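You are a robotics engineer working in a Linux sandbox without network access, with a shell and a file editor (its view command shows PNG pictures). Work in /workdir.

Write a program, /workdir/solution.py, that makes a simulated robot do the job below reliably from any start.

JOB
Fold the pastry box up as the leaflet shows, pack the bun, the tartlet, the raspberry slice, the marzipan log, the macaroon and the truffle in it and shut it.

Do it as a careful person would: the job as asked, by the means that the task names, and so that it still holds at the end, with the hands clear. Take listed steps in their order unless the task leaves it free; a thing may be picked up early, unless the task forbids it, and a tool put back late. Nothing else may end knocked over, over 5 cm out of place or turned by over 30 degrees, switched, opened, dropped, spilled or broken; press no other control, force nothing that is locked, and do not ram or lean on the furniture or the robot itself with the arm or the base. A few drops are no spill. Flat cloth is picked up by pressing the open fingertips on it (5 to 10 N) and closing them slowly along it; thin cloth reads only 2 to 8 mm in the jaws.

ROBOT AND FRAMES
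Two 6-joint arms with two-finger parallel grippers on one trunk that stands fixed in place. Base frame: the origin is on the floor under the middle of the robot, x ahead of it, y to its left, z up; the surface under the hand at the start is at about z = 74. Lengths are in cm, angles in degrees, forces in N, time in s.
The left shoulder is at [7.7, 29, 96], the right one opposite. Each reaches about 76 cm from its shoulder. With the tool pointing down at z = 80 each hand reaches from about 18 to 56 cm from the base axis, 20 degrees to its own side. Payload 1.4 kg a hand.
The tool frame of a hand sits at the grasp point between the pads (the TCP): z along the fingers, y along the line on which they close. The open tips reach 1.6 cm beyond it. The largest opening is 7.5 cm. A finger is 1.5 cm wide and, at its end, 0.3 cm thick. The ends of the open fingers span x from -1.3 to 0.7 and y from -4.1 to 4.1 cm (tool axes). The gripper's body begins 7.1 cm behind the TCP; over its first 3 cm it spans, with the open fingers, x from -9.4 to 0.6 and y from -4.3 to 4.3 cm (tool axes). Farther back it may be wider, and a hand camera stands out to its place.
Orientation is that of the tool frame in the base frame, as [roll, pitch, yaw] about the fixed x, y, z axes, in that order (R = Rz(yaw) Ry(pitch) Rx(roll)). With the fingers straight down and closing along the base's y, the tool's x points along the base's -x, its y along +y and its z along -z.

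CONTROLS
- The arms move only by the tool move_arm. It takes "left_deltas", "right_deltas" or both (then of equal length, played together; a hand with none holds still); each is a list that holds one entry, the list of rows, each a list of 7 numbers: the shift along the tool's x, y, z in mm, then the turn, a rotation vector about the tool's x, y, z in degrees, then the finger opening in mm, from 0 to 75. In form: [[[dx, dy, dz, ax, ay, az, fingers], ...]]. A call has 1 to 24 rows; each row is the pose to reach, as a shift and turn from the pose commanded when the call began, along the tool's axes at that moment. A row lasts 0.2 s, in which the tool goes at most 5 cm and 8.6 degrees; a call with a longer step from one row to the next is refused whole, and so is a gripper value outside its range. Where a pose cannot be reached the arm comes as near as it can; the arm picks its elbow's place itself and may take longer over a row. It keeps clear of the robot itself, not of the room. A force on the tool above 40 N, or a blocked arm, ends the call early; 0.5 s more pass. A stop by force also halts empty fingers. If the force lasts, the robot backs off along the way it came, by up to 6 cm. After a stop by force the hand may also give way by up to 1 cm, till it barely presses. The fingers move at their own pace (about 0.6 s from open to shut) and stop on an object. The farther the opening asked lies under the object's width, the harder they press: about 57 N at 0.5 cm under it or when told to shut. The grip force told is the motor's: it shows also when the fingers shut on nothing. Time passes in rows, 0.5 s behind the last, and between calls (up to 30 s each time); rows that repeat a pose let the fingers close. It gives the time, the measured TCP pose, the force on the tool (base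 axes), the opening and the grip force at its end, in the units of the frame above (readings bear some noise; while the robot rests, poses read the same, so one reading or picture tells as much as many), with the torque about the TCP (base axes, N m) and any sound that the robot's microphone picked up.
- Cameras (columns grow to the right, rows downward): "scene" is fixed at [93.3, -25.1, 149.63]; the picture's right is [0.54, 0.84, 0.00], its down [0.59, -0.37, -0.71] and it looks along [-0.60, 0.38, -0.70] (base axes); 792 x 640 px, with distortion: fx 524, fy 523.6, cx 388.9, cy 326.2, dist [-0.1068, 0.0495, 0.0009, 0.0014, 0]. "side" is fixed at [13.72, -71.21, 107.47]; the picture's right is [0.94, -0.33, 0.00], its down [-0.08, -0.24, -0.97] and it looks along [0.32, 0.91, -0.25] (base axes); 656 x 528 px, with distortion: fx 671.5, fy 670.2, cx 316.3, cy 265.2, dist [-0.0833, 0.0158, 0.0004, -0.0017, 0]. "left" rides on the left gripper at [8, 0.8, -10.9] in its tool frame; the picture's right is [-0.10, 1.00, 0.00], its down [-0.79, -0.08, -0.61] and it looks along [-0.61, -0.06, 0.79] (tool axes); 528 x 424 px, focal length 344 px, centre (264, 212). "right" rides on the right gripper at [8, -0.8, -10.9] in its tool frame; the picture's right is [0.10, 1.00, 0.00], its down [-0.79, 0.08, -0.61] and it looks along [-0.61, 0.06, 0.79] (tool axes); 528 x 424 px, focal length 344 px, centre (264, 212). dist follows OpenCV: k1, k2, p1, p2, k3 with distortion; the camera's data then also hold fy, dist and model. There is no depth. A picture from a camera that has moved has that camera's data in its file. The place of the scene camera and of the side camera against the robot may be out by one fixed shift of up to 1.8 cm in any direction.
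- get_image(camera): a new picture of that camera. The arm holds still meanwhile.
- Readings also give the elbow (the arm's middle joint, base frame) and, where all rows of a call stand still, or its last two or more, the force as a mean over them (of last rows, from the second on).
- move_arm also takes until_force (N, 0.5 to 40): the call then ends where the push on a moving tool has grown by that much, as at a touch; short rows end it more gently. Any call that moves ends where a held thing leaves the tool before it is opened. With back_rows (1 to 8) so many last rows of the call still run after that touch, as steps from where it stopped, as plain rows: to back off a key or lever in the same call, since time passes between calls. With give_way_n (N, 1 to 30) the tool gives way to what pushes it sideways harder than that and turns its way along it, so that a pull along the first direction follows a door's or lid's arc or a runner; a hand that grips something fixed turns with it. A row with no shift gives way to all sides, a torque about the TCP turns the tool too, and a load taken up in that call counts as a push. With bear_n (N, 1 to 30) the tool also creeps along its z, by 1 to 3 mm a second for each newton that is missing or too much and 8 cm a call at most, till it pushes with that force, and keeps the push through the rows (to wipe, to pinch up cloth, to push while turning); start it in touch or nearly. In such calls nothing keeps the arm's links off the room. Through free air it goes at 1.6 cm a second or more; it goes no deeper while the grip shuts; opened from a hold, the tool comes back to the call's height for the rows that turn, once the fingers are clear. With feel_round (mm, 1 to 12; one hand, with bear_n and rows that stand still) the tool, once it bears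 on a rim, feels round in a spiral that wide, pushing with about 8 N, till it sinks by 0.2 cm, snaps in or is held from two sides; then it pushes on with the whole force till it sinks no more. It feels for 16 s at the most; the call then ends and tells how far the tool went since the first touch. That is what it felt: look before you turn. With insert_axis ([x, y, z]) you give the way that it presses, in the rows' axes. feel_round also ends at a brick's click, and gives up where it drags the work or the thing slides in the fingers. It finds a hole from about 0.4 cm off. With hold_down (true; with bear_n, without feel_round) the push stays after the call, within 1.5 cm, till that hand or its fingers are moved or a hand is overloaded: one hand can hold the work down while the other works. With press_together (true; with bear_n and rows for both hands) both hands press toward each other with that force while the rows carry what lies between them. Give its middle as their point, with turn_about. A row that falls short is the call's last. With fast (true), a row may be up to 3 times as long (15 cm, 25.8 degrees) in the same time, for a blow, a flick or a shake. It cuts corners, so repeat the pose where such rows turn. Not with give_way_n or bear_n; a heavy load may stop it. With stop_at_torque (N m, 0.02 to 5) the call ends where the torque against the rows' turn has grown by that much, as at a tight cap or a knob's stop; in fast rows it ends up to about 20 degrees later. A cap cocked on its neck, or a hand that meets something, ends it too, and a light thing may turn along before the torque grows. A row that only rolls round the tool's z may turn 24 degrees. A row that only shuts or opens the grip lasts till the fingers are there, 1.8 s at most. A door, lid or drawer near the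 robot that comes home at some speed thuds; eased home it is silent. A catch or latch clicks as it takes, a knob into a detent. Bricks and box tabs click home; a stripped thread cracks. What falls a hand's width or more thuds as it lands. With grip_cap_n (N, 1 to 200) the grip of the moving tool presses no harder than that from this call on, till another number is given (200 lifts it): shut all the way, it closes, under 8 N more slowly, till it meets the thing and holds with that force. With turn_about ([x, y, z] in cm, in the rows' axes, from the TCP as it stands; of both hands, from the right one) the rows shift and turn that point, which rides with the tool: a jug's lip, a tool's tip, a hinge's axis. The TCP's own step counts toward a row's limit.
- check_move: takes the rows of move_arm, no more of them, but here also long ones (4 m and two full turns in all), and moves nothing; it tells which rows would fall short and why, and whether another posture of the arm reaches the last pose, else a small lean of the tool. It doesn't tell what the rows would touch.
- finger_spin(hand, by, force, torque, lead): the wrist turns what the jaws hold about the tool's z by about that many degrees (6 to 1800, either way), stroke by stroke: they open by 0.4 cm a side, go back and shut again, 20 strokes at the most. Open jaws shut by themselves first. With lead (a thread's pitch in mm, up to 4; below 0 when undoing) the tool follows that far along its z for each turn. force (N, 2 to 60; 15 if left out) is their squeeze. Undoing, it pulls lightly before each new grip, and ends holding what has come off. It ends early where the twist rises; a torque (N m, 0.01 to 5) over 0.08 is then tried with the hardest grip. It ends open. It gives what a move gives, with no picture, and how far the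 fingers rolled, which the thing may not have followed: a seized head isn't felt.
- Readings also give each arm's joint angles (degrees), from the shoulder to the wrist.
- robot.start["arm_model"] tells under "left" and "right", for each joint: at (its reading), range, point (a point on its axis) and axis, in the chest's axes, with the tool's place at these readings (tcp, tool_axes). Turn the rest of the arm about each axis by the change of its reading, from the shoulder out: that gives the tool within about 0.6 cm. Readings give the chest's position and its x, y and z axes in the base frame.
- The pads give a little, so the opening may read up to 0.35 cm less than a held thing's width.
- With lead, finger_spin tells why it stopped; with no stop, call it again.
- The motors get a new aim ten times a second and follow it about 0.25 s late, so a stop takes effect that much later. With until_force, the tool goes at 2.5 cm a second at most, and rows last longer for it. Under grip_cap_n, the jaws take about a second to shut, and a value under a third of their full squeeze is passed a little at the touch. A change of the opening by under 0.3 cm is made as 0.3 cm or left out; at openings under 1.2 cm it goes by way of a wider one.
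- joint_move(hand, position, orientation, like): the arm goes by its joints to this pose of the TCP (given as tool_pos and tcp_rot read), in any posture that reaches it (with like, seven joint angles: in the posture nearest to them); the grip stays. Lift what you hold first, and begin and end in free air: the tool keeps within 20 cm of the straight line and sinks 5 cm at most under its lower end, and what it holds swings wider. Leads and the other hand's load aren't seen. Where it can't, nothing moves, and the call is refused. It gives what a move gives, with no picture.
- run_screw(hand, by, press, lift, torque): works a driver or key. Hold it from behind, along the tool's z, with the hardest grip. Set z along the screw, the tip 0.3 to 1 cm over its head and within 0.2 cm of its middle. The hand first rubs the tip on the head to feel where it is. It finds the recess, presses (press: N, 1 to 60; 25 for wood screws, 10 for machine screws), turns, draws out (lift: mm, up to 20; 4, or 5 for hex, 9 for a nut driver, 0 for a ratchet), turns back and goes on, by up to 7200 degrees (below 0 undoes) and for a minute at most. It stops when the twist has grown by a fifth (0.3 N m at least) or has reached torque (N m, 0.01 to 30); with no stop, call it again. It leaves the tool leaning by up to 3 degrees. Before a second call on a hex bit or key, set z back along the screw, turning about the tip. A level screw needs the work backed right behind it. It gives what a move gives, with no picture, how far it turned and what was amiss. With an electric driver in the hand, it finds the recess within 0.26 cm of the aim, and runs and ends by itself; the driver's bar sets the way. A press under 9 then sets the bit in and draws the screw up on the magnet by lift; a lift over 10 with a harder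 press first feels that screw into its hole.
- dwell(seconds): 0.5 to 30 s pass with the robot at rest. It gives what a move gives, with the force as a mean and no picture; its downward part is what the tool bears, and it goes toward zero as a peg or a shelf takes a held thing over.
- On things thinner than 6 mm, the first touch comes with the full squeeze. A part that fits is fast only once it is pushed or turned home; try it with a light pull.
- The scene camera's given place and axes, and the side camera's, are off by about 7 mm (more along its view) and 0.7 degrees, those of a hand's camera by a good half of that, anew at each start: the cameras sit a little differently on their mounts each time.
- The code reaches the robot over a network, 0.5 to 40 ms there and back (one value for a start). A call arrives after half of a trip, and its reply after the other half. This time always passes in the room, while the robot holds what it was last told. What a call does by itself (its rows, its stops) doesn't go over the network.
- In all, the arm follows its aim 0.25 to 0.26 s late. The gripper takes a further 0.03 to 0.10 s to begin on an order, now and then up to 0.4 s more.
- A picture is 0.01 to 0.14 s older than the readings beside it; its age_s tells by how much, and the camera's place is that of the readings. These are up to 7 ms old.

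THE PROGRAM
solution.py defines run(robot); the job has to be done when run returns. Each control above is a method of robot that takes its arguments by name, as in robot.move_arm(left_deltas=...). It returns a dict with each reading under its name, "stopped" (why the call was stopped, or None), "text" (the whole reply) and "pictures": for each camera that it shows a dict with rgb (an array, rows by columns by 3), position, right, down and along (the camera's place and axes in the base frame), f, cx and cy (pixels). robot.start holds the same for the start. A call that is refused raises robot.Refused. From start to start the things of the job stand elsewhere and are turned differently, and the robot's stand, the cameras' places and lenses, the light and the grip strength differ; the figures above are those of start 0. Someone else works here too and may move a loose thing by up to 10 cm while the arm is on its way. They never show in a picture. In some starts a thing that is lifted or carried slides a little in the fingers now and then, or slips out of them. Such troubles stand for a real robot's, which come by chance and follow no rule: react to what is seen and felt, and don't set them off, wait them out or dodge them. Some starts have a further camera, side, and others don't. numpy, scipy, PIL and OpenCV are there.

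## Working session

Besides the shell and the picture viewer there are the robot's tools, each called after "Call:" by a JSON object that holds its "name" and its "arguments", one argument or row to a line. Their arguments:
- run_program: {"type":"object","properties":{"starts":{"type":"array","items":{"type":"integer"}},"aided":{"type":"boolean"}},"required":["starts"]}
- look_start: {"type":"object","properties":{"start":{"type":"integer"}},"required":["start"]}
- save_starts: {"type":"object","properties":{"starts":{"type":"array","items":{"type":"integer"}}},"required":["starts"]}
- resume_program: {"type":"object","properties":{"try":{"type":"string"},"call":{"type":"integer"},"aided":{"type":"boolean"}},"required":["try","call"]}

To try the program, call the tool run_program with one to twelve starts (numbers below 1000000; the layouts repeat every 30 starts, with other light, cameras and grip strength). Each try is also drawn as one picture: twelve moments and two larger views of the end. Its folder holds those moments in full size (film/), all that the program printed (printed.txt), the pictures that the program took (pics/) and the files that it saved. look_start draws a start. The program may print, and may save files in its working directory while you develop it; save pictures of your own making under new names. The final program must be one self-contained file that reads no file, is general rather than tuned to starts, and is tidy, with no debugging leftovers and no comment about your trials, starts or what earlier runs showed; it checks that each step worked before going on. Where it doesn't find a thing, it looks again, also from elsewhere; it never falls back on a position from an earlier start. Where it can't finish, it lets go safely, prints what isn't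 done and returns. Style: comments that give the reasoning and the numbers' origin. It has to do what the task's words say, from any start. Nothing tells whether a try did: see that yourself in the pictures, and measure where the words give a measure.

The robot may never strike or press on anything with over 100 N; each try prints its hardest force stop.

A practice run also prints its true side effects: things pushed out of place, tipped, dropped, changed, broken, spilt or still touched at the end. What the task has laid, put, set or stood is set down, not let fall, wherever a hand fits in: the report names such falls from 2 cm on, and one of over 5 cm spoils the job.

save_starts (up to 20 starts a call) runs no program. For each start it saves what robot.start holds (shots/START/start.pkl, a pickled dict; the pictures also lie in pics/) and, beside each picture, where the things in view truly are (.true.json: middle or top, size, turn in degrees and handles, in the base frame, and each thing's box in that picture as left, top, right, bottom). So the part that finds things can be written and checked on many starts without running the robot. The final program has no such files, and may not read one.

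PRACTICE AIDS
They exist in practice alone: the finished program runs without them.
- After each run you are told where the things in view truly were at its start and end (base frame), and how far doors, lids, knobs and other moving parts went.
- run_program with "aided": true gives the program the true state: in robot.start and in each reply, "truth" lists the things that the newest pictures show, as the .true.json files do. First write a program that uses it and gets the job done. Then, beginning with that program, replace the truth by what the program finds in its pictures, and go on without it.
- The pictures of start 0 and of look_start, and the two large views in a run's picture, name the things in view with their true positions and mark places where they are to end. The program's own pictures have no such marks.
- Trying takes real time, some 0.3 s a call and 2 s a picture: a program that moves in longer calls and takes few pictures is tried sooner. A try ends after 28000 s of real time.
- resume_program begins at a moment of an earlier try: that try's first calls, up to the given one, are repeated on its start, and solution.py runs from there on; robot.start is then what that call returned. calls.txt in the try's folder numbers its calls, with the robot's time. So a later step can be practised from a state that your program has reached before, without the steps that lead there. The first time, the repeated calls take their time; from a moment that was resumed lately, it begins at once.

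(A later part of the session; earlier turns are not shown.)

```bash
cd /workdir; cat src/70_job.py
```

```text
# ----------------------------------------------------------------------------------------- the job

def sweep(name, top=102):
    return [{name: angle} for angle in range(0, top, 3)]


SIDES = "left side", "right side"
LOCKED = {"front wall": 90, "wall top": 82, "inner wall": 98, **dict.fromkeys((*SIDES, "left front ear", "right front ear"), 90)}
FRONTS = [LOCKED] + [{"front wall": front, "wall top": top, "inner wall": inner} for front in range(0, 90, 5)
                     for top, inner in ((45, 0), (53, 0), (61, 0), (68, 2), (68, 10), (68, 20), (68, 30), (68, 40), (68, 50))]
# The wings must stand square to pass inside the side walls; the lid's flap gets a finger's help.
LID_FOLDS = {"left lid wing": 86, "right lid wing": 86, "lid flap": 74}
SHUT = {"back wall": 88, "lid": 91}
LIDS = [SHUT] + [{"back wall": back, "lid": lid} for back in range(0, 80, 4) for lid in range(0, min(back + 9, 66), 4)]


class Job(Body):
    def __init__(self, robot):
        super().__init__(robot)
        self.box = self.mount = self.ground = None
        self.pastries = {}           # where each was last seen or put
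        self.doubted = []            # the spots from which the box didn't look as expected
        self.checked = False         # whether a look has just shown that the box has stayed

    # ------------------------------------------------------------------------------------ moving

    def hook(self):
        return self.box.angles["wall top"] + self.box.angles["inner wall"]

    def lid(self):
        return self.box.angles["back wall"] + self.box.angles["lid"]

    def height(self):
        """How high the hands travel."""
        return max(11, self.box.marks()[:, 2].max() + 5) if self.box else 11

    def fits(self, arm, step, spare=3):
        return arm.margin(*self.box.step(step)[:2]) > spare

    def act(self, arm, steps, pace=0.7, **options):
        self.move(arm, [self.box.step(step) for step in steps], pace, **options)

    def park(self, arm, aside=40):
        """Up and off to the arm's own side, out of the other's way."""
        out = turn(UP, aside if arm is self.left else -aside) @ X
        goal = Step(arm.foot + 24 * out, pointing_down(np.cross(UP, out)), 0)
        if np.linalg.norm(arm.pose()[0] - goal.tip) > 3:
            self.travel(arm, goal, self.height(), grip_cap_n=FREE_GRIP)

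    def approach(self, arm, step):
        """To a pose near the box, with a last picture on the way: it tells whether the box is still
        there, and takes out what the calibration leaves in this posture.  If a closer look brings the
        hand back to the same spot, that picture's doubt is overruled."""
        hover = self.box.step(hovering(step))
        self.travel(arm, hover, self.height(), grip_cap_n=FREE_GRIP)
        fit = fit_box([self.view(arm)], self.box, blurs=(5, 3.5, 2.5, 2, 1.5), roam=0.25)
        if fit.support > 0.55 and np.linalg.norm((fit.box.place - self.box.place)[:2]) < 0.8:
            self.box = fit.box
        elif fit.count > 50 and all(np.linalg.norm(hover.tip - tip) > 1.5 for tip in self.doubted[-3:]):
            self.doubted.append(hover.tip)
            raise Trouble("the box seems to have been moved")
        self.act(arm, [step], 0.6)
        self.settle(arm, self.box.step(step))

    def retreat(self):
        """Lets go of whatever the hands hold, and draws them back the way they point.  Once they have
        room they open wide, lest a folded wall spring apart between them and come along."""
        for arm in (self.right, self.left):
            for _ in range(3):
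                tip, R = arm.pose()
                if tip[2] > TABLE + self.height() - 2:
                    break
                loose, wide = (min(arm.opening + 2, 7.5), 7.5) if arm.opening > 0.08 else (0, 0)
                back = lambda far, up, opening: Step(tip - far * R[:, 2] + up * UP, R, opening)
                with suppress(Trouble):
                    self.move(arm, [back(0, 0.3, loose)] * 4 + [back(2, 0.3, loose)] + [back(2, 0.3, wide)] * 3
                              + [back(5, 0, wide), back(5, 3, wide)], 0.4, grip_cap_n=FREE_GRIP)
                    break

    def until(self, done, attempt, guesses, what, tries=6):
        """Makes attempts, with a look after each, until the pictures show that it is done."""
        for _ in range(tries):
            if done():
                return
            try:
                attempt()
            except Trouble:
                self.retreat()
            self.look(*guesses)
        if not done():
            raise GiveUp(what)

    # ----------------------------------------------------------------------------------- looking

    def view(self, arm=None):
        """A new picture from that hand's camera, or else from the scene camera."""
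        camera = arm.side if arm else "scene"
        reply = self.robot.get_image(camera=camera)
        self.heard += reply["text"]
        return View(reply["pictures"][camera], arm, [a for a in (self.left, self.right) if a is not arm], self.mount)

    def survey(self, target, wanted, shunned=()):
        """Two pictures of the target from the left hand that show the wanted points, as far apart as may be
        along both axes of the box, so that no edge moves along both lines of sight."""
        arm, marks, poses = self.left, self.box.point(self.box.marks()[::4]), []
        for azimuth, lean, distance in grid(np.arange(0, 360, 15), (-10, 0, 14), (33, 40)):
            step = sighting(arm, target, azimuth, lean, distance)
            hand, eye = hand_points(arm, step), step.tip + step.R @ arm.camera_place
            if (arm.margin(step.tip, step.R) > 4 and np.linalg.norm(hand[:, None] - marks, axis=2).min() > 5
                    and self.ground.room_for(np.zeros((1, 3)), hand - TABLE * UP)[0] > 4
                    and all(np.linalg.norm(step.tip - view.tip) > 6 for view in shunned)):
                shown = in_picture((wanted - eye) @ step.R @ arm.camera_axes).mean()
                poses.append((step, unit(target - eye) @ self.box.R * (33 / distance) ** 0.5, shown))
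        if not poses:
            return []
        steps, ways, shown = zip(*poses)
        worth = np.prod(abs(np.array(ways)[:, None] - ways)[..., :2], -1) * (np.outer(shown, shown) + 0.01) ** 2
        views = []
        for step in sorted((steps[k] for k in np.unravel_index(worth.argmax(), worth.shape)),
                           key=lambda step: abs(arm.joints_for(step.tip, step.R)[0] - arm.joints).max()):
            with suppress(Trouble):
                self.travel(arm, step, self.height(), grip_cap_n=FREE_GRIP)
            views.append(self.view(arm))
        return views

    def look(self, *guesses):
        """Finds the box's place, and for each list of guesses the angles of the creases that it names."""
        creases = [name for group in guesses for name in group[-1]]
        spot = np.mean([crease_of(name)[0] for name in creases or ["base"]], 0) * 0.6 + 2 * UP
        wanted = np.isin(MARK_PANEL, [NAMES.index(name) for name in carried_by(creases or ["base"])]) & (MARK_KIND == CUT)
        with suppress(Trouble):
            self.park(self.right)
        views, box = [], self.box
        for attempt in range(4):
            views = views[-2:] + self.survey(box.point(spot), box.point(box.marks()[wanted]), views)
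            fit = make_out(views, box, guesses)
            self.last = fit
            if fit.support > 0.55 and fit.doubt[:2].max() < 0.3:
                self.box = fit.box
                return
            if fit.support > 0.5:
                box = Box(fit.box.place, box.angles)
            if attempt % 2 == 0 and fit.support <= 0.5:   # it may have been moved far: ask the scene camera
                with suppress(Trouble):
                    self.park(self.left)
                box = self.box = find_box([self.view()], box, 15, 60, 1.2, creases, play=(0.01, 0.01)).box
                views = []
        raise GiveUp("the box can't be made out")

    def calibrate(self, arm, doubt):
        """Each round reads the pictures anew from where the last one put the camera.  Tells whether they agree."""
        views, box, misfits = [], self.box.copy(), np.zeros(0)
        for step in calibration_steps(arm, box):
            with suppress(Trouble):
                self.travel(arm, step, self.height())
            views.append(self.view(arm))
        for _ in range(3):
            sights = [(view, sight_of_box(view, box)) for view in views]
            sights = [(view, fit) for view, fit in sights if fit.support > 0.7 and fit.count > 60]
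            if len(sights) < 3:
                break
            arm.calibration, box.place, misfits = solve_calibration(arm, sights, self.box.place, doubt)
            for view in views:
                view.eye, view.axes = arm.camera(view.joints)
        if (misfits < 2.5).sum() < max(6, len(misfits) - 1):
            arm.calibration = np.zeros(15)
            return False
        self.box = box
        return True

    def get_bearings(self):
        """Finds the blank, calibrates the left arm and the scene camera on it, and maps the table."""
        views = [View(self.robot.start["pictures"]["scene"], None, (self.left, self.right))]
        for aside in (40, 15, 30, 0):
            self.park(self.right, aside)
            views.append(self.view())
            first = find_box(views[-1:], Box((40, 17, 0)), 30, 180, 1.5, play=(0.01, 0.01))
            self.box = first.box.copy()
            calibrated = first.support > 0.45 and self.calibrate(self.left, [1.5] * 3)
            self.park(self.left)
            self.park(self.right, -15)
            views.append(self.view())
            again = fit_box(views[-1:], first.box, play=(0.01, 0.01))
            if calibrated and again.support > 0.45 and np.linalg.norm((again.box.place - first.box.place)[:2]) < 1:
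                break
        else:
            raise GiveUp("the blank can't be made out")
        # The scene camera's true pose is the one from which the blank shows where the hand has found it.
        view, R = views[-1], self.box.R @ again.box.R.T
        view.eye, view.axes = self.box.origin + R @ (view.eye - again.box.origin), R @ view.axes
        fit = fit_box([view], self.box, play=(0.8, 2), roam=0.01)
        self.mount = fit.eye, fit.axes
        for view in views:
            view.eye, view.axes = self.mount
        self.ground = Ground(views, self.box)
        self.park(self.right)

    # ----------------------------------------------------------------------------------- sliding

    def make_room(self, *needs):
        """Slides the box to where it suits the needs, unless it does already.  Gives the way for each.
        A slide ends up to 0.7 cm off its aim, so in a tight place the next one would do no better."""
        for enough in (0.55, 0.2, 0.05, -np.inf):
            worth, ways = comfort(self.ground, self.box, self.box.place[None], needs)
            walls = [(hinge._replace(point=tuple(hinge.point + along * Y)), min(self.box.angles[name], 90)) for name in SIDES
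                     for hinge in hinges(name) for along in (0, -4, 4) if self.box.angles[name] > 45]
            if worth[0] > enough or not walls:
                break
            grips = [hinge.gripping(angle, 0, 2.5) for hinge, angle in walls]
            best, grip, path = plan_slide(self.ground, self.box, self.left, grips, needs)
            if best < worth[0] + 0.25 or worth[0] > 0.2 and np.linalg.norm((path[-1] - path[0]) * [1, 1, 0.3]) < 2:
                break
            try:
                self.slide(*walls[grip], path)
            except Trouble:
                self.retreat()
            self.look()
        return [way[0] for way in ways]

    def slide(self, hinge, angle, path):
        """Takes the box by a side wall and slides it along the path."""
        arm, at = self.left, lambda opening, depth=2.5: hinge.gripping(angle, opening, depth)
        self.park(self.right)
        self.approach(arm, at(3, 6.5))
        self.act(arm, [at(3)] + [at(0)] * 4, 0.5)
        if arm.opening < 0.08:
            raise Trouble("the fingers missed the side wall")
        self.move(arm, [Box(place).step(at(0)) for place in path])
        self.box.place = path[-1]
        self.settle(arm, self.box.step(at(0)))
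        self.act(arm, [at(3)] * 3 + [at(3, 8)])

    # ------------------------------------------------------------------------------- the folds

    def flap_need(self, name, stage, top=134):
        """The poses for a flap that is still flat (stage 0), raised a little (1) or standing (2)."""
        length, top = FLAPS[name][2], 118 if "wing" in name or name == "wall top" else top
        poses = [lambda h: pinch_poses(h, length), lambda h: overfold_poses(h, length, top), lambda h: flatten_poses(h, length)]
        return Need(self.left, {hinge: sum((p(hinge) for p in poses[stage:3 if "wing" in name else 2]), []) for hinge in hinges(name)})

    def fold_flap(self, name, least):
        """Folds a flap till it rests at `least` or more, or nearly so if the hardest fold is repeated in vain.
        Pinches alone leave it under 48 degrees.  Only a wing that stands can be straddled to flatten it."""
        length, angle, guesses, hardest = FLAPS[name][2], lambda: self.box.angles[name], sweep(name, 49), 0

        def attempt():
            nonlocal hardest
            stage = 0 if angle() < 17 else 2 if angle() > 62 and "wing" in name else 1
            hardest += angle() > 62
            if stage:
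                guesses[:] = sweep(name)
            hinge, = self.make_room(self.flap_need(name, stage, min(least / 0.62 + 12, 134)))
            if stage == 0:
                pinch_up(self, hinge, length, angle())
            elif stage == 1:
                overfold(self, hinge, length, angle(), 141)
            else:
                flatten(self, hinge, length, angle())

        self.until(lambda: angle() >= least - 2 * max(hardest - 1, 0), attempt, [guesses], f"the {name} isn't folded", 15)

    def fold_sides(self):
        """The side that is easier where the blank lies comes first: it is the handle to slide it by."""
        ease = lambda name: comfort(self.ground, self.box, self.box.place[None], [self.flap_need(name, 0, 95)])[0][0]
        first, second = sorted(SIDES, key=ease, reverse=True)
        self.fold_flap(first, 50)
        for name in (second, first):
            self.fold_flap(name, 78)

    def calibrate_right(self):
        self.make_room(hold_need(self.right, -16.5, -45), *(ear_need(self.left, name) for name in EARS))
        for _ in range(3):
            self.park(self.left)
            if self.calibrate(self.right, [0.01] * 3):
                return
            self.look()
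        raise GiveUp("the right hand can't make out the box")

    def fold_ears(self):
        unfolded = lambda: [name for name in EARS if self.box.angles[name] < (85 if "back" in name else 68)]

        def attempt():
            names = unfolded()
            hold, *flips = self.make_room(hold_need(self.right, -16.5, -45), *(ear_need(self.left, name) for name in names))
            self.park(self.left)
            hold_down(self, self.right, hold)
            for name, flip in zip(names, flips):
                fold_ear(self, name, flip)
            let_go(self, self.right, hold)

        self.until(lambda: not unfolded(), attempt, [sweep(name, 112) for name in EARS], "the ears aren't folded in", 5)

    def crease_hook(self):
        """A fingertip goes surely under an edge raised by 14 degrees, and at times under one raised by 6."""
        enough = cycle((12, 12, 12, 6))

        def attempt():
            if self.hook() < next(enough):
                hinge, = self.make_room(self.flap_need("wall top", 0))
                pinch_up(self, hinge, 5.37, self.hook(), top=45, slack=0.1, squeeze=8)
            elif self.hook() < 34:
                hold, way = self.make_room(hold_need(self.left, -11.5, 24), scoop_need(self.right))
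                self.park(self.right)
                hold_down(self, self.left, hold)
                scoop_hook(self, way)
                self.park(self.right)
                let_go(self, self.left, hold)
            else:
                hinge, = self.make_room(self.flap_need("wall top", 1))
                overfold(self, hinge, 5.37, self.hook(), 118, least=2.2)

        self.until(lambda: self.hook() > 54, attempt, [sweep("wall top")], "the inner wall isn't creased", 14)

    def fold_front(self):
        """A wall whose tabs have missed their slots looks locked for a minute or two, so it takes the click, too."""
        angles, guesses = lambda: self.box.angles, [guess for guess in FRONTS if guess["inner wall"] <= 10]

        def attempt():
            front = angles()["front wall"]
            if front >= 40:
                guesses[:] = FRONTS
            hold, way = self.make_room(hold_need(self.left, 2, 28), front_need(self.right))
            self.park(self.right)
            hold_down(self, self.left, hold)
            (lift_front if front < 17 else raise_front if front < 40 else lock_front)(self, way)
            self.park(self.right)
            let_go(self, self.left, hold)

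        self.heard = ""
        self.until(lambda: angles()["front wall"] > 80 and self.hook() > 165 and "click" in self.heard, attempt, [guesses],
                   "the front wall isn't locked", 12)
        self.box.angles.update(LOCKED)

    def fold_back(self):
        def attempt():
            flip, skew, hold, *_ = self.make_room(*lid_needs(self), *pack_needs(self))
            self.park(self.left)
            hold_down(self, self.right, hold)
            if self.lid() < 13:
                lift_lid(self, flip)
            else:
                raise_back(self, skew)
            let_go(self, self.right, hold)

        self.until(lambda: self.lid() > 40, attempt, [LIDS], "the back wall isn't folded")

    # ---------------------------------------------------------------------------------- packing

    def look_down(self, spot):
        """A picture of the spot between the right hand's open fingers, from as nearly above as the arm can come."""
        arm, marks, poses = self.right, self.box.point(self.box.marks()), []
        for azimuth, lean in grid(np.arange(0, 360, 15), range(-25, 36, 10)):
            step = sighting(arm, np.r_[spot[:2], BOARD_TOP], azimuth, lean, 33)._replace(opening=7.5)
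            if arm.margin(step.tip, step.R) > 4 and clearance(arm, step, marks) > 4:
                poses.append((abs(lean + 15) + abs(arm.joints_for(step.tip, step.R)[0][5]) / 20, step))
        if poses:
            with suppress(Trouble):
                self.travel(arm, min(poses, key=lambda pose: pose[0])[1], self.height(), grip_cap_n=FREE_GRIP)
        return self.view(arm)

    def left_out(self):
        """The pastries that the scene camera sees outside the box, in the right arm's reach."""
        for arm in (self.left, self.right):
            self.park(arm)
        found = find_pastries(self.view(), self.right.foot[:2] + (39, 22), 36, self.box)
        return {name: place for name, place in found.items() if place[0] > self.ground.edge and not self.box.holds(place[:3])}

    def spots_for(self, name, everywhere):
        """Where the pastry was last seen, where the scene camera sees it, and then the box and all the table in reach."""
        if name in self.pastries:
            yield self.pastries[name]
        yield from (place for other, place in self.left_out().items() if other == name)
        if everywhere:
            yield self.box.place
            yield from (self.right.foot + reach * turn(UP, way)[:, 0] for reach in (42, 56, 25) for way in range(-15, 66, 20))

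    def locate(self, name, everywhere):
        """A pastry is measured near the middle of a picture.  Those still to be packed are noted on the way."""
        later = list(PASTRIES)[list(PASTRIES).index(name) + 1:]
        for spot in self.spots_for(name, everywhere):
            for _ in range(2):
                found = find_pastries(self.look_down(spot), spot, 20, self.box)
                self.pastries.update({other: found[other] for other in found if other in later and not self.box.holds(found[other][:3])})
                if name not in found:
                    break
                if np.linalg.norm(found[name][:2] - spot[:2]) < 5:
                    self.pastries[name] = found[name]
                    return found[name]
                spot = found[name]

    def slot(self, name):
        return np.r_[self.box.point(slot_of(name)[:3]), self.box.place[2] + 90]

    def box_has_stayed(self):
        """The scene camera tells this best; the hand's stands in where an arm is in its way."""
        for arm in (None, self.right):
            fit = fit_box([self.view(arm)], self.box, play=(0.01, 0.01))
            if fit.support > 0.6 and fit.count > 50:
                return np.linalg.norm((fit.box.place - self.box.place) * [1, 1, 0.1]) < 1
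        return False

    def transfer(self, name, take, put):
        """If the box has been moved meanwhile, the pastry goes back to where it was."""
        place, slot, put = pick_up(self, name, take), self.slot(name), (put[0] + self.box.place[2], put[1])
        trusted, self.checked = self.checked, False
        try:
            carry(self, grip_step(slot, *put, 0))
            if trusted or self.box_has_stayed():
                return set_down(self, name, slot, put)
        except Trouble:
            if self.right.opening < EMPTY:
                self.pastries[name] = np.r_[self.right.pose()[0][:2], place[2:]]
                raise
        carry(self, grip_step(place, *take, 0))
        set_down(self, name, place, take)
        before = self.box.place
        self.look()
        self.checked = np.linalg.norm((self.box.place - before)[:2]) < 0.7
        raise Trouble("the way into the box wasn't clear")

    def pack(self, name):
        """The walls' shade can hide a pastry.  So one that the fingers have left on the box's floor counts
        as packed unless it is seen elsewhere."""
        placed, self.pastries = False, self.pastries or self.left_out()
        for _ in range(7):
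            if not placed:
                self.make_room(*lid_needs(self), *pack_needs(self))
                self.park(self.left)
            place = self.locate(name, everywhere=not placed)
            if place is None:
                if placed:
                    return
                raise GiveUp(f"the {name} can't be found")
            inside = self.box.holds(place[:3])
            if inside and (placed or np.linalg.norm((place - self.slot(name))[:2]) < 1.5):
                return
            worth, take, put = choose_grip(self, name, place)
            if inside and worth < 0.2:
                return
            if take is None:
                raise GiveUp(f"the {name} is out of reach")
            try:
                placed = False
                self.transfer(name, take, put)
                placed = True
            except Trouble:
                self.retreat()
        raise GiveUp(f"the {name} won't go into the box")

    def pack_strays(self):
        """A last look round, in case one has come out again or the box was moved under it."""
        for name, place in self.left_out().items():
            found = find_pastries(self.look_down(place), place, 5, self.box, 1.5 * SURE)
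            if name in found and not self.box.holds(found[name][:3]):
                self.pastries[name] = found[name]
                self.pack(name)

    def shut(self):
        def attempt():
            _, skew, _, way = self.make_room(*lid_needs(self))
            self.park(self.left)
            shut_lid(self, skew, way)

        self.until(lambda: self.lid() > 172, attempt, [LIDS], "the box isn't shut", 5)
```

```bash
cd /workdir; cat src/00_head.py src/10_arm.py src/20_model.py src/80_run.py
```

```text
"""Fold the pastry box, pack six pastries in it and shut it.

Units are cm, degrees, N and N m.  A hand's pose is that of the point midway between the ends of its
fingertips, in the base frame, as corrected by the calibration that the program makes at its start.
"""
import re
from collections import namedtuple
from contextlib import suppress
from functools import partial
from itertools import cycle

import cv2
import numpy as np
from scipy.ndimage import distance_transform_edt
from scipy.sparse import coo_matrix
from scipy.sparse.csgraph import dijkstra
from scipy.spatial.transform import Rotation

TABLE = 74.0                      # the task's figure; the calibration takes up what it is out by
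X, Y, UP = np.eye(3)
DOWN = np.diag([-1.0, 1.0, -1.0])  # the tool's axes with the fingers straight down


class Trouble(Exception):
    """A step went wrong in a way that another attempt may mend."""


class GiveUp(Exception):
    """The job can't be finished."""


def unit(v):
    v = np.asarray(v, float)
    return v / np.linalg.norm(v)


def turn(axis, degrees):
    return cv2.Rodrigues(np.radians(degrees) * np.asarray(axis, float))[0]


def turn_vector(R):
    return Rotation.from_matrix(R).as_rotvec(degrees=True)


def yaw_turns(degrees):
    """Turns about the vertical, for an array of angles."""
    c, s = np.cos(np.radians(degrees)), np.sin(np.radians(degrees))
    o = np.zeros_like(c)
    return np.stack([c, -s, o, s, c, o, o, o, o + 1], -1).reshape(np.shape(c) + (3, 3))


def sin(degrees):
    return np.sin(np.radians(degrees))


def cos(degrees):
    return np.cos(np.radians(degrees))


def wrap(degrees):
    return (degrees + 180) % 360 - 180


def grid(*axes):
    """All combinations of the given values, one to a row."""
    return np.stack(np.meshgrid(*axes, indexing="ij"), -1).reshape(-1, len(axes))


def pointing_down(closing):
    """The tool's axes with the fingers straight down, closing along the given level direction."""
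    y = unit(closing)
    return np.column_stack([np.cross(y, -UP), y, -UP])


# ---------------------------------------------------------------------------------------- the arms

# Link sizes are those of the robot's arm model.  The arm is a turret, three parallel pitch joints
# and a two-joint wrist; the fingertips lie 4.4 cm off the last joint's axis.
UPPER_ARM, FOREARM, WRIST_DROP = 26.4, np.array([24.5, 0, 6.0]), 7.4
WRIST_TO_TIP = np.array([4.4, 0, 18.23])
TCP_TO_TIP = np.array([0, 0, 1.6])
STRETCH = 51.3                                         # shoulder to pitch joint, just short of straight
RANGE = np.array([[-140, -88, -88, -178, -88, -118], [140, 118, 85, -4, 88, 118.0]])
PLATFORM = 15, 93                                      # its front edge (x) and its top (z)
STIFFNESS = np.array([80, 80, 80, 10, 10, 10.0])       # N m/rad: joint lag against the force read

# The left hand's camera in the tool frame (from the tips); the right one is its mirror image.
CAMERA_PLACE = np.array([8.01, 0.79, -12.54])
CAMERA_AXES = np.array([[-.0975, .9952, 0], [-.7869, -.077, -.6122], [-.6093, -.0598, .7907]]).T

# What the calibration seeks, and how large each part is apt to be: six joint offsets, a shift of
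# the arm's foot, and a shift and a turn of the camera on its mount.
CALIBRATION_SPREAD = np.array([.5, .7, .7, 3, 2, 4, 1.5, 1.5, .8, .4, .4, .4, .4, .4, .4])

# A pose to reach with an opening in cm, and the force (acting at a point) and moment that the hand
# is to exert there.
Step = namedtuple("Step", "tip R opening force at moment", defaults=(None, None, None))


def chain(foot, q):
    """Tip pose, joint axes and points on them, for the joint angles q."""
    R = turn(UP, q[0])
    p = foot + R @ (2 * X)
    axes, points = [UP], [foot]
    for angle, link in zip(q[1:4], (UPPER_ARM * UP, FOREARM, -WRIST_DROP * UP)):
        axes.append(R[:, 1])
        points.append(p)
        R = R @ turn(Y, angle)
        p = p + R @ link
    axes.append(R[:, 0])
    R = R @ turn(X, q[4])
    axes.append(R[:, 2])
    R = R @ turn(UP, q[5]) @ DOWN
    return p + R @ WRIST_TO_TIP, R, np.array(axes), np.array(points + [p, p])


def solve_chain(foot, tip, R):
    """Joint angles for tip poses (arrays of them, too) and the stretch that they ask of the arm."""
    w = tip - R @ WRIST_TO_TIP - foot
    turret = np.degrees(np.arctan2(w[..., 1], w[..., 0]))
    M = yaw_turns(-turret) @ R @ DOWN
    pitch = np.degrees(np.arctan2(M[..., 0, 2], M[..., 2, 2]))
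    sway = np.degrees(np.arcsin(np.clip(-M[..., 1, 2], -1, 1)))
    spin = np.degrees(np.arctan2(M[..., 1, 0], M[..., 1, 1]))
    out = np.hypot(w[..., 0], w[..., 1]) - 2 + WRIST_DROP * sin(pitch)
    up = w[..., 2] + WRIST_DROP * cos(pitch)
    stretch, fore = np.hypot(out, up), np.linalg.norm(FOREARM)
    bend = np.arccos(np.clip((stretch ** 2 - UPPER_ARM ** 2 - fore ** 2) / (2 * UPPER_ARM * fore), -1, 1))
    shoulder = np.degrees(np.arctan2(out, up) - np.arctan2(fore * np.sin(bend), UPPER_ARM + fore * np.cos(bend)))
    elbow = np.degrees(bend - np.arctan2(FOREARM[0], FOREARM[2]))
    return np.stack([turret, shoulder, elbow, pitch - shoulder - elbow, sway, spin], -1), stretch


class Arm:
    """One arm: its readings, its calibration and the pose that it was last told."""

    def __init__(self, side, start):
        self.side = side
        sign = 1 if side == "left" else -1
        self.foot = np.array([6, 30 * sign, 95.99])
        self.camera_place = CAMERA_PLACE * [1, sign, 1]
        self.camera_axes = CAMERA_AXES * np.outer([1, sign, 1], [sign, 1, 1])
        self.calibration = np.zeros(15)
        self.read(start)
        self.aim, self.sure = self.read_pose, True        # the last command, and whether it is known exactly
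        self.aim_opening = min(self.opening, 7.5)

    def read(self, reply):
        get = lambda name: reply[f"{self.side}_{name}"]
        R = Rotation.from_euler("xyz", get("tcp_rot"), degrees=True).as_matrix()
        self.read_pose = np.array(get("tool_pos")), R
        self.joints = solve_chain(self.foot, self.read_pose[0] + R @ TCP_TO_TIP, R)[0]
        self.opening, self.grip, self.force = get("opening"), get("grasp_force"), np.array(get("force"))
        self.posture = get("joint angles")

    def pose(self, joints=None, calibration=None):
        c = self.calibration if calibration is None else calibration
        return chain(self.foot + c[6:9], (self.joints if joints is None else joints) + c[:6])[:2]

    def camera(self, joints=None, calibration=None):
        c = self.calibration if calibration is None else calibration
        tip, R = self.pose(joints, c)
        return tip + R @ (self.camera_place + c[9:12]), R @ turn(c[12:], 1) @ self.camera_axes

    def parts(self):
        """Corners of convex bodies that cover the arm: two fingers (wedges), the hand, the links."""
        tip, R, _, joints = chain(self.foot + self.calibration[6:9], self.joints + self.calibration[:6])
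        finger = np.array([(.7, 0, 0), (-.6, 0, 0), (.7, .3, 0), (-.6, .3, 0), (.7, 0, -8.6), (.7, 2.8, -8.6),
                           (.7, 2.8, -6.9), (-9.4, 0, -6.9), (-9.4, 2.8, -6.9)]) + self.opening / 2 * Y
        hand = [finger, finger * [1, -1, 1], grid((-9.4, 1), (-5, 5), (-18, -8.6)), grid((0, 10), (-3, 3), (-16, -10))]
        link = grid(*[(-3.5, 3.5)] * 3)
        return [tip + part @ R.T for part in hand] + [np.r_[a + link, b + link] for a, b in zip(joints[1:4], joints[2:5])]

    def joints_for(self, tip, R):
        q, stretch = solve_chain(self.foot + self.calibration[6:9], tip, R)
        return q - self.calibration[:6], stretch

    def margin(self, tip, R):
        """How far poses lie within the arm's range, in degrees (1 cm of stretch or of room counts as 4)."""
        q, stretch = self.joints_for(tip, R)
        low, high = self.limits()
        return np.minimum(4 * np.minimum(STRETCH - stretch, self.room(tip, R, q)), np.minimum(q - low, high - q).min(-1))

    def room(self, tip, R, q):
        """The room that the controller has left between the hand and the platform under the shoulders.
        The balls are those that match the answers of check_move."""
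        wrist, pitch = tip - R @ WRIST_TO_TIP, q[..., 1:4].sum(-1)
        joint = wrist + WRIST_DROP * np.stack([sin(pitch) * cos(q[..., 0]), sin(pitch) * sin(q[..., 0]), cos(pitch)], -1)
        balls = [(wrist, 7), (joint, 7), (tip + R @ self.camera_place, 5)] + [(tip + R @ [-4.4, y, -10], 6) for y in (4, -4)]
        return np.min([np.minimum(np.hypot(np.maximum(p[..., 0] - PLATFORM[0], 0), np.maximum(p[..., 2] - PLATFORM[1], 0)),
                                  np.linalg.norm((p - self.foot)[..., :2], axis=-1) - 5) - radius for p, radius in balls], 0)

    def limits(self):
        """The stops hold for the true angles, and the controller minds them in the read ones."""
        return RANGE[0] - np.minimum(self.calibration[:6], 0), RANGE[1] - np.maximum(self.calibration[:6], 0)

    def strain(self, step):
        """How far a step's force puts the command from the hand.  At about 1 the arm counts as blocked."""
        (p, R), (p0, R0) = self.command(step), self.command(step._replace(force=None))
        return max(np.linalg.norm(p - p0) / 15, np.linalg.norm(turn_vector(R @ R0.T)) / 28)

    def nearest_joints(self, tip, R, shifts=(0,)):
        """Joint angles within range for a pose, if need be leaning otherwise or shifted outward.  High up, a hand
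        that leans inward has to come more upright, and so has one that leans outward near the platform."""
        if self.margin(tip, R) < 1:
            out, changes = unit((tip - self.foot) * [1, 1, 0]), grid(shifts, range(-30, 46, 2))
            tips, turns = tip + changes[:, :1] * out, Rotation.from_rotvec(changes[:, 1:] * np.cross(out, UP), degrees=True).as_matrix() @ R
            best = (np.minimum(self.margin(tips, turns), 2) - abs(changes) @ [0.15, 0.05]).argmax()
            tip, R = tips[best], turns[best]
        low, high = self.limits()
        return np.clip(self.joints_for(tip, R)[0], low + 1, high - 1)

    def command(self, step):
        """The TCP pose to ask for.  The joints are springs, so a force is had by aiming each joint
        beyond its place by the torque that the force needs there."""
        q = self.joints_for(step.tip, step.R)[0] if step.force is not None and step.force.any() else self.nearest_joints(step.tip, step.R)
        if step.force is not None:
            _, _, axes, points = chain(self.foot + self.calibration[6:9], q + self.calibration[:6])
            at = step.tip if step.at is None else step.at
            torque = np.cross(axes, at - points) @ step.force / 100
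            if step.moment is not None:
                torque = torque + axes @ step.moment
            q = q + np.degrees(torque / STIFFNESS)
        return self.tcp_pose(q)

    def tcp_pose(self, q):
        tip, R = chain(self.foot, np.clip(q, RANGE[0] + 0.5, RANGE[1] - 0.5))[:2]
        return tip - R @ TCP_TO_TIP, R

    def rows(self, commands, pace):
        """Commands (place, axes, opening) cut into rows; a pace of 1 is just under the limit of 5 cm and
        8.6 degrees a row.  Bringing the rows within the joints' range may make them longer again."""
        def cut(commands, pace):
            p0, R0 = self.aim
            for p, R, opening in commands:
                change = turn_vector(R0.T @ R)
                count = int(max(np.linalg.norm(p - p0) / 4.7, np.linalg.norm(change) / 8.2) / pace) + 1
                yield from ((p0 + (p - p0) * share, R0 @ turn(change, share), opening) for share in np.arange(1, count + 1) / count)
                p0, R0 = p, R

        in_range = lambda p, R: self.tcp_pose(solve_chain(self.foot, p + R @ TCP_TO_TIP, R)[0])
        return list(cut([(*in_range(p, R), opening) for p, R, opening in cut(commands, pace)], 1.03))

    def deltas(self, rows):
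        p0, R0 = self.aim
        return [[*map(float, 10 * R0.T @ (p - p0)), *map(float, turn_vector(R0.T @ R)), float(np.clip(10 * opening, 0, 75))]
                for p, R, opening in rows]


class Body:
    """Both arms, and the calls that move them."""

    def __init__(self, robot):
        self.robot = robot
        self.left, self.right = Arm("left", robot.start), Arm("right", robot.start)
        self.heard = ""

    def take(self, reply):
        self.left.read(reply)
        self.right.read(reply)
        self.heard += reply["text"]
        return reply

    def stopped(self, moving, before):
        """A stop sets both arms' commands to where the hands were at that moment."""
        for arm in (self.left, self.right):
            arm.aim, arm.sure = arm.read_pose if arm is moving else before[arm], False

    def move(self, arm, steps, pace=0.7, carrying=False, along=(), **options):
        """Runs one arm through the steps, and the other one through a few `along` with it.  A stop or a
        pose out of reach is Trouble.  The robot also stops when card merely slides between the fingers;
        that counts only while `carrying`."""
        other = self.right if arm is self.left else self.left
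        plans = {a: a.rows([(*a.command(step), step.opening) for step in todo], pace) for a, todo in ((arm, steps), (other, along)) if todo}
        kept = plans[other][-1][:2] if along else other.aim
        for _ in range(8):
            while plans[arm]:
                count, before = min(len(plans[arm]), 24), {a: a.read_pose for a in (arm, other)}
                parts = {a: (rows + rows[-1:] * count)[:count] for a, rows in plans.items()}
                try:
                    reply = self.take(self.robot.move_arm(**{a.side + "_deltas": [a.deltas(rows)] for a, rows in parts.items()}, **options))
                except self.robot.Refused as refusal:
                    raise Trouble(refusal)
                for a, rows in parts.items():
                    a.aim, a.aim_opening = rows[-1][:2], rows[-1][2]
                if reply["stopped"]:
                    break
                if "out of reach" in reply["text"]:
                    arm.aim, arm.sure = arm.read_pose, False
                    raise Trouble(f"the {arm.side} hand fell short of a pose")
                plans = {arm: plans[arm][24:]}
            else:
                return
            self.stopped(arm, before)
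            slipped = re.search(r"in row (\d+).*left the tool", reply["stopped"])
            if carrying or not slipped:
                break
            again = other.rows([(*kept, other.aim_opening)], 1)
            rest = plans[arm][int(slipped[1]) - 1:]
            plans = {arm: arm.rows(rest + rest[-1:] * (len(again) - len(rest)), 1), other: again}
        raise Trouble(reply["stopped"])

    def anchor(self, arm):
        """Moves are counted from the last command, which a stop leaves known to half a centimetre only.
        A joint move names its pose outright, and so makes it exact again.  Only in free air."""
        place, R = arm.aim
        try:
            reply = self.take(self.robot.joint_move(hand=arm.side, position=place.tolist(), like=arm.posture,
                                                    orientation=Rotation.from_matrix(R).as_euler("xyz", degrees=True).tolist()))
            arm.sure = not reply["stopped"]
        except self.robot.Refused:
            arm.aim = arm.read_pose

    def settle(self, arm, step):
        """Friction leaves the wrist joints up to 2 degrees short.  Aiming as far beyond brings them
        home, and the same friction then keeps them there."""
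        goal = arm.joints_for(step.tip, step.R)[0]
        if np.linalg.norm(arm.pose()[0] - step.tip) > 0.25 or abs(goal - arm.joints).max() > 1:
            beyond = Step(*arm.pose(goal + np.clip(goal - arm.joints, -3, 3)), step.opening)
            self.move(arm, [beyond] * 3 + [step])

    def wait(self, seconds):
        before = {arm: arm.read_pose for arm in (self.left, self.right)}
        reply = self.take(self.robot.dwell(seconds=seconds))
        if reply["stopped"]:
            self.stopped(None, before)
            raise Trouble(reply["stopped"])

    def travel(self, arm, goal, height, **options):
        """To a pose by way of a safe height over the table.  The wrist joints go straight to their
        new angles, so that the last one unwinds the way that it can."""
        over = lambda tip, R: arm.nearest_joints(np.r_[tip[:2], max(tip[2], TABLE + height)], R, range(0, 12, 2))
        q0, q1 = over(*arm.pose()), over(goal.tip, goal.R)
        count = int(max(np.abs(q1 - q0).max() / 5.5, np.linalg.norm(goal.tip - arm.pose()[0]) / 3.5)) + 1
        steps = [Step(*arm.pose(q0), arm.aim_opening)]
        if not arm.sure:
            self.move(arm, steps)
            self.anchor(arm)
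        steps += [Step(*arm.pose(over(*arm.pose(q))), goal.opening) for q in np.linspace(q0, q1, count + 1)[1:]]
        self.move(arm, steps + [goal], pace=1, **options)


# ----------------------------------------------------------------------------------------- the box

# The blank as measured in the hand cameras' pictures.  Its frame lies in the middle of the base,
# halfway through the 0.3 cm card, with y toward the lid.
HALF_CARD = 0.15
Panel = namedtuple("Panel", "parent crease outward outline")


def mirrored(points):
    return [(-x, y) for x, y in points[::-1]]


def symmetric(*points):
    return list(points) + mirrored(points)


PANELS = {
    "base": Panel(None, (0, 0), (0, 1), symmetric((9.15, -8.15), (9.15, 8.15))),
    "front wall": Panel("base", (0, -8.15), (0, -1), symmetric((9.27, -12.96), (9.27, -8.15))),
    "wall top": Panel("front wall", (0, -12.96), (0, -1), symmetric((8.85, -13.64), (8.85, -12.96))),
    "inner wall": Panel("wall top", (0, -13.64), (0, -1), symmetric((8.6, -18.33), (8.85, -13.64))),
    "back wall": Panel("base", (0, 8.15), (0, 1), symmetric((9.15, 8.15), (9.15, 12.95))),
    "lid": Panel("back wall", (0, 12.95), (0, 1), symmetric((8.67, 12.95), (8.67, 28.3))),
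    "lid flap": Panel("lid", (0, 28.3), (0, 1), symmetric((8.15, 28.3), (7.07, 32.27))),
}
for _name, _sign, _flip in (("right", 1, list), ("left", -1, mirrored)):
    PANELS[_name + " side"] = Panel("base", (9.15 * _sign, 0), (_sign, 0), _flip(
        [(9.15, -7.82), (13.95, -7.82), (13.95, 7.82), (9.15, 7.82)]))
    PANELS[_name + " front ear"] = Panel(_name + " side", (11.6 * _sign, -7.82), (0, -1), _flip(
        [(9.45, -7.82), (9.45, -13.82), (12.8, -13.82), (13.77, -11.8), (13.77, -7.82)]))
    PANELS[_name + " back ear"] = Panel(_name + " side", (11.6 * _sign, 7.82), (0, 1), _flip(
        [(13.77, 7.82), (13.77, 11.3), (12.8, 13.32), (9.45, 13.32), (9.45, 7.82)]))
    PANELS[_name + " lid wing"] = Panel("lid", (8.67 * _sign, 21.9), (_sign, 0), _flip(
        [(8.67, 13.6), (9.5, 13.75), (10.4, 14.5), (11.65, 15.95), (12.63, 17.9), (12.63, 25.95), (8.67, 27.65)]))
NAMES = list(PANELS)
CUT, CREASE, RIM, SLOT = range(4)      # the rim's two creases lie too close to be told apart while flat


def crease_of(name):
    """A point on a panel's crease, the direction into the panel and the axis that folds it up."""
    point, outward = (np.array([*v, 0.0]) for v in PANELS[name][1:3])
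    return point, outward, np.cross(outward, UP)


def carried_by(names):
    """These panels and all that hang on them."""
    carried = set(names)
    for name in NAMES:
        if PANELS[name].parent in carried:
            carried.add(name)
    return carried


def placements(angles):
    """Each panel's turn and shift from where it lies in the flat blank."""
    placed = {"base": (np.eye(3), np.zeros(3))}
    for name in NAMES[1:]:
        point, _, axis = crease_of(name)
        R, (parent_R, parent_t) = turn(axis, angles[name]), placed[PANELS[name].parent]
        placed[name] = parent_R @ R, parent_t + parent_R @ (point - R @ point)
    return tuple(np.array([placed[name][k] for name in NAMES]) for k in (0, 1))


def make_marks(spacing=0.6):
    """Points along all that shows as a line: cut edges, creases and the two slots."""
    def on_crease(name, q):
        point, outward, axis = (v[:2] for v in crease_of(name))
        along = np.array(PANELS[name].outline) @ axis
        return abs((q - point) @ outward) < 1e-6 and along.min() <= q @ axis <= along.max()

    lines = [(0, SLOT, (x - 1.6, -7.53), (x + 1.6, -7.53)) for x in (-5, 5)]
    for index, (name, panel) in enumerate(PANELS.items()):
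        for a, b in zip(panel.outline, panel.outline[1:] + panel.outline[:1]):
            middle = np.add(a, b) / 2
            if panel.parent and on_crease(name, middle):
                lines.append((index, RIM if name in ("wall top", "inner wall") else CREASE, a, b))
            elif not any(PANELS[other].parent == name and on_crease(other, middle) for other in NAMES):
                lines.append((index, CUT, a, b))
    rows = []
    for index, kind, a, b in lines:
        a, b = np.array([*a, 0.0]), np.array([*b, 0.0])
        count = int(np.linalg.norm(b - a) / spacing)
        rows += [[index, kind, *(a + (b - a) * (k + 0.5) / count), *unit(b - a)] for k in range(count)]
    rows = np.array(rows)
    return rows[:, 0].astype(int), rows[:, 1].astype(int), rows[:, 2:5], rows[:, 5:8]


def half_planes(outline):
    corners = np.array(outline)
    sides = np.roll(corners, -1, 0) - corners
    normals = np.c_[sides[:, 1], -sides[:, 0]] / np.linalg.norm(sides, axis=1)[:, None]
    return normals, (normals * corners).sum(1)


MARK_PANEL, MARK_KIND, MARK_POINT, MARK_ALONG = make_marks()
BOUNDS = [half_planes(panel.outline) for panel in PANELS.values()]


def ray_hits(eye, points, turns, shifts):
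    """At what share of the way from the eye to each point each panel is met (inf where it isn't)."""
    shares = np.full((len(NAMES), len(points)), np.inf)
    for index, (normals, limits) in enumerate(BOUNDS):
        start, ways = (eye - shifts[index]) @ turns[index], (points - eye) @ turns[index]
        share = -start[2] / np.where(abs(ways[:, 2]) < 1e-9, 1e-9, ways[:, 2])
        inside = ((start[:2] + share[:, None] * ways[:, :2]) @ normals.T - limits).max(1) < 0.05
        shares[index] = np.where(inside & (share > 0), share, np.inf)
    return shares


class Box:
    """Where the box is believed to be (x, y, yaw) and how far each crease is folded."""

    def __init__(self, place, angles=None):
        self.place = np.array(place, float)
        self.angles = dict(angles or dict.fromkeys(NAMES, 0.0))

    def copy(self):
        return Box(self.place, self.angles)

    @property
    def R(self):
        return turn(UP, self.place[2])

    @property
    def origin(self):
        return np.array([*self.place[:2], TABLE + HALF_CARD])

    def point(self, local):
        return self.origin + np.asarray(local, float) @ self.R.T

    def holds(self, points, half=(9.15, 8.15)):
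        """Whether points lie over the base."""
        return (abs((points - self.origin) @ self.R)[..., :2] < half).all(-1)

    def step(self, step):
        """A step given in the box's frame, in the base frame."""
        turned = lambda v: None if v is None else self.R @ v
        return Step(self.point(step.tip), self.R @ step.R, step.opening, turned(step.force),
                    None if step.at is None else self.point(step.at), turned(step.moment))

    def marks(self, points=MARK_POINT, panels=MARK_PANEL):
        """Points of the flat blank, where the folds have taken them (in the box's frame)."""
        turns, shifts = placements(self.angles)
        return np.einsum("nij,nj->ni", turns[panels], points) + shifts[panels]


def run(robot):
    job = Job(robot)
    steps = [("find the blank", job.get_bearings), ("fold the sides", job.fold_sides),
             ("calibrate the right arm", job.calibrate_right), ("fold the ears", job.fold_ears),
             ("crease the inner wall", job.crease_hook), ("lock the front wall", job.fold_front),
             *((f"fold the {name}", partial(job.fold_flap, name, least)) for name, least in LID_FOLDS.items()),
             ("fold the back wall", job.fold_back),
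             *((f"pack the {name}", partial(job.pack, name)) for name in PASTRIES),
             ("check that all are packed", job.pack_strays), ("shut the box", job.shut)]
    # Each step goes by what it sees, so after a mishap it can simply begin again.
    mishaps = 0
    while steps:
        try:
            steps[0][1]()
            steps.pop(0)
        except (Trouble, GiveUp) as reason:
            job.retreat()
            mishaps += 1
            if isinstance(reason, GiveUp) or mishaps > 6:
                print(f"Stopped: {reason}.  Not done: {', '.join(what for what, _ in steps)}.")
                break
    else:
        print("The box is folded, packed and shut.")
    for arm in (job.right, job.left):
        with suppress(Trouble):
            job.park(arm)
```

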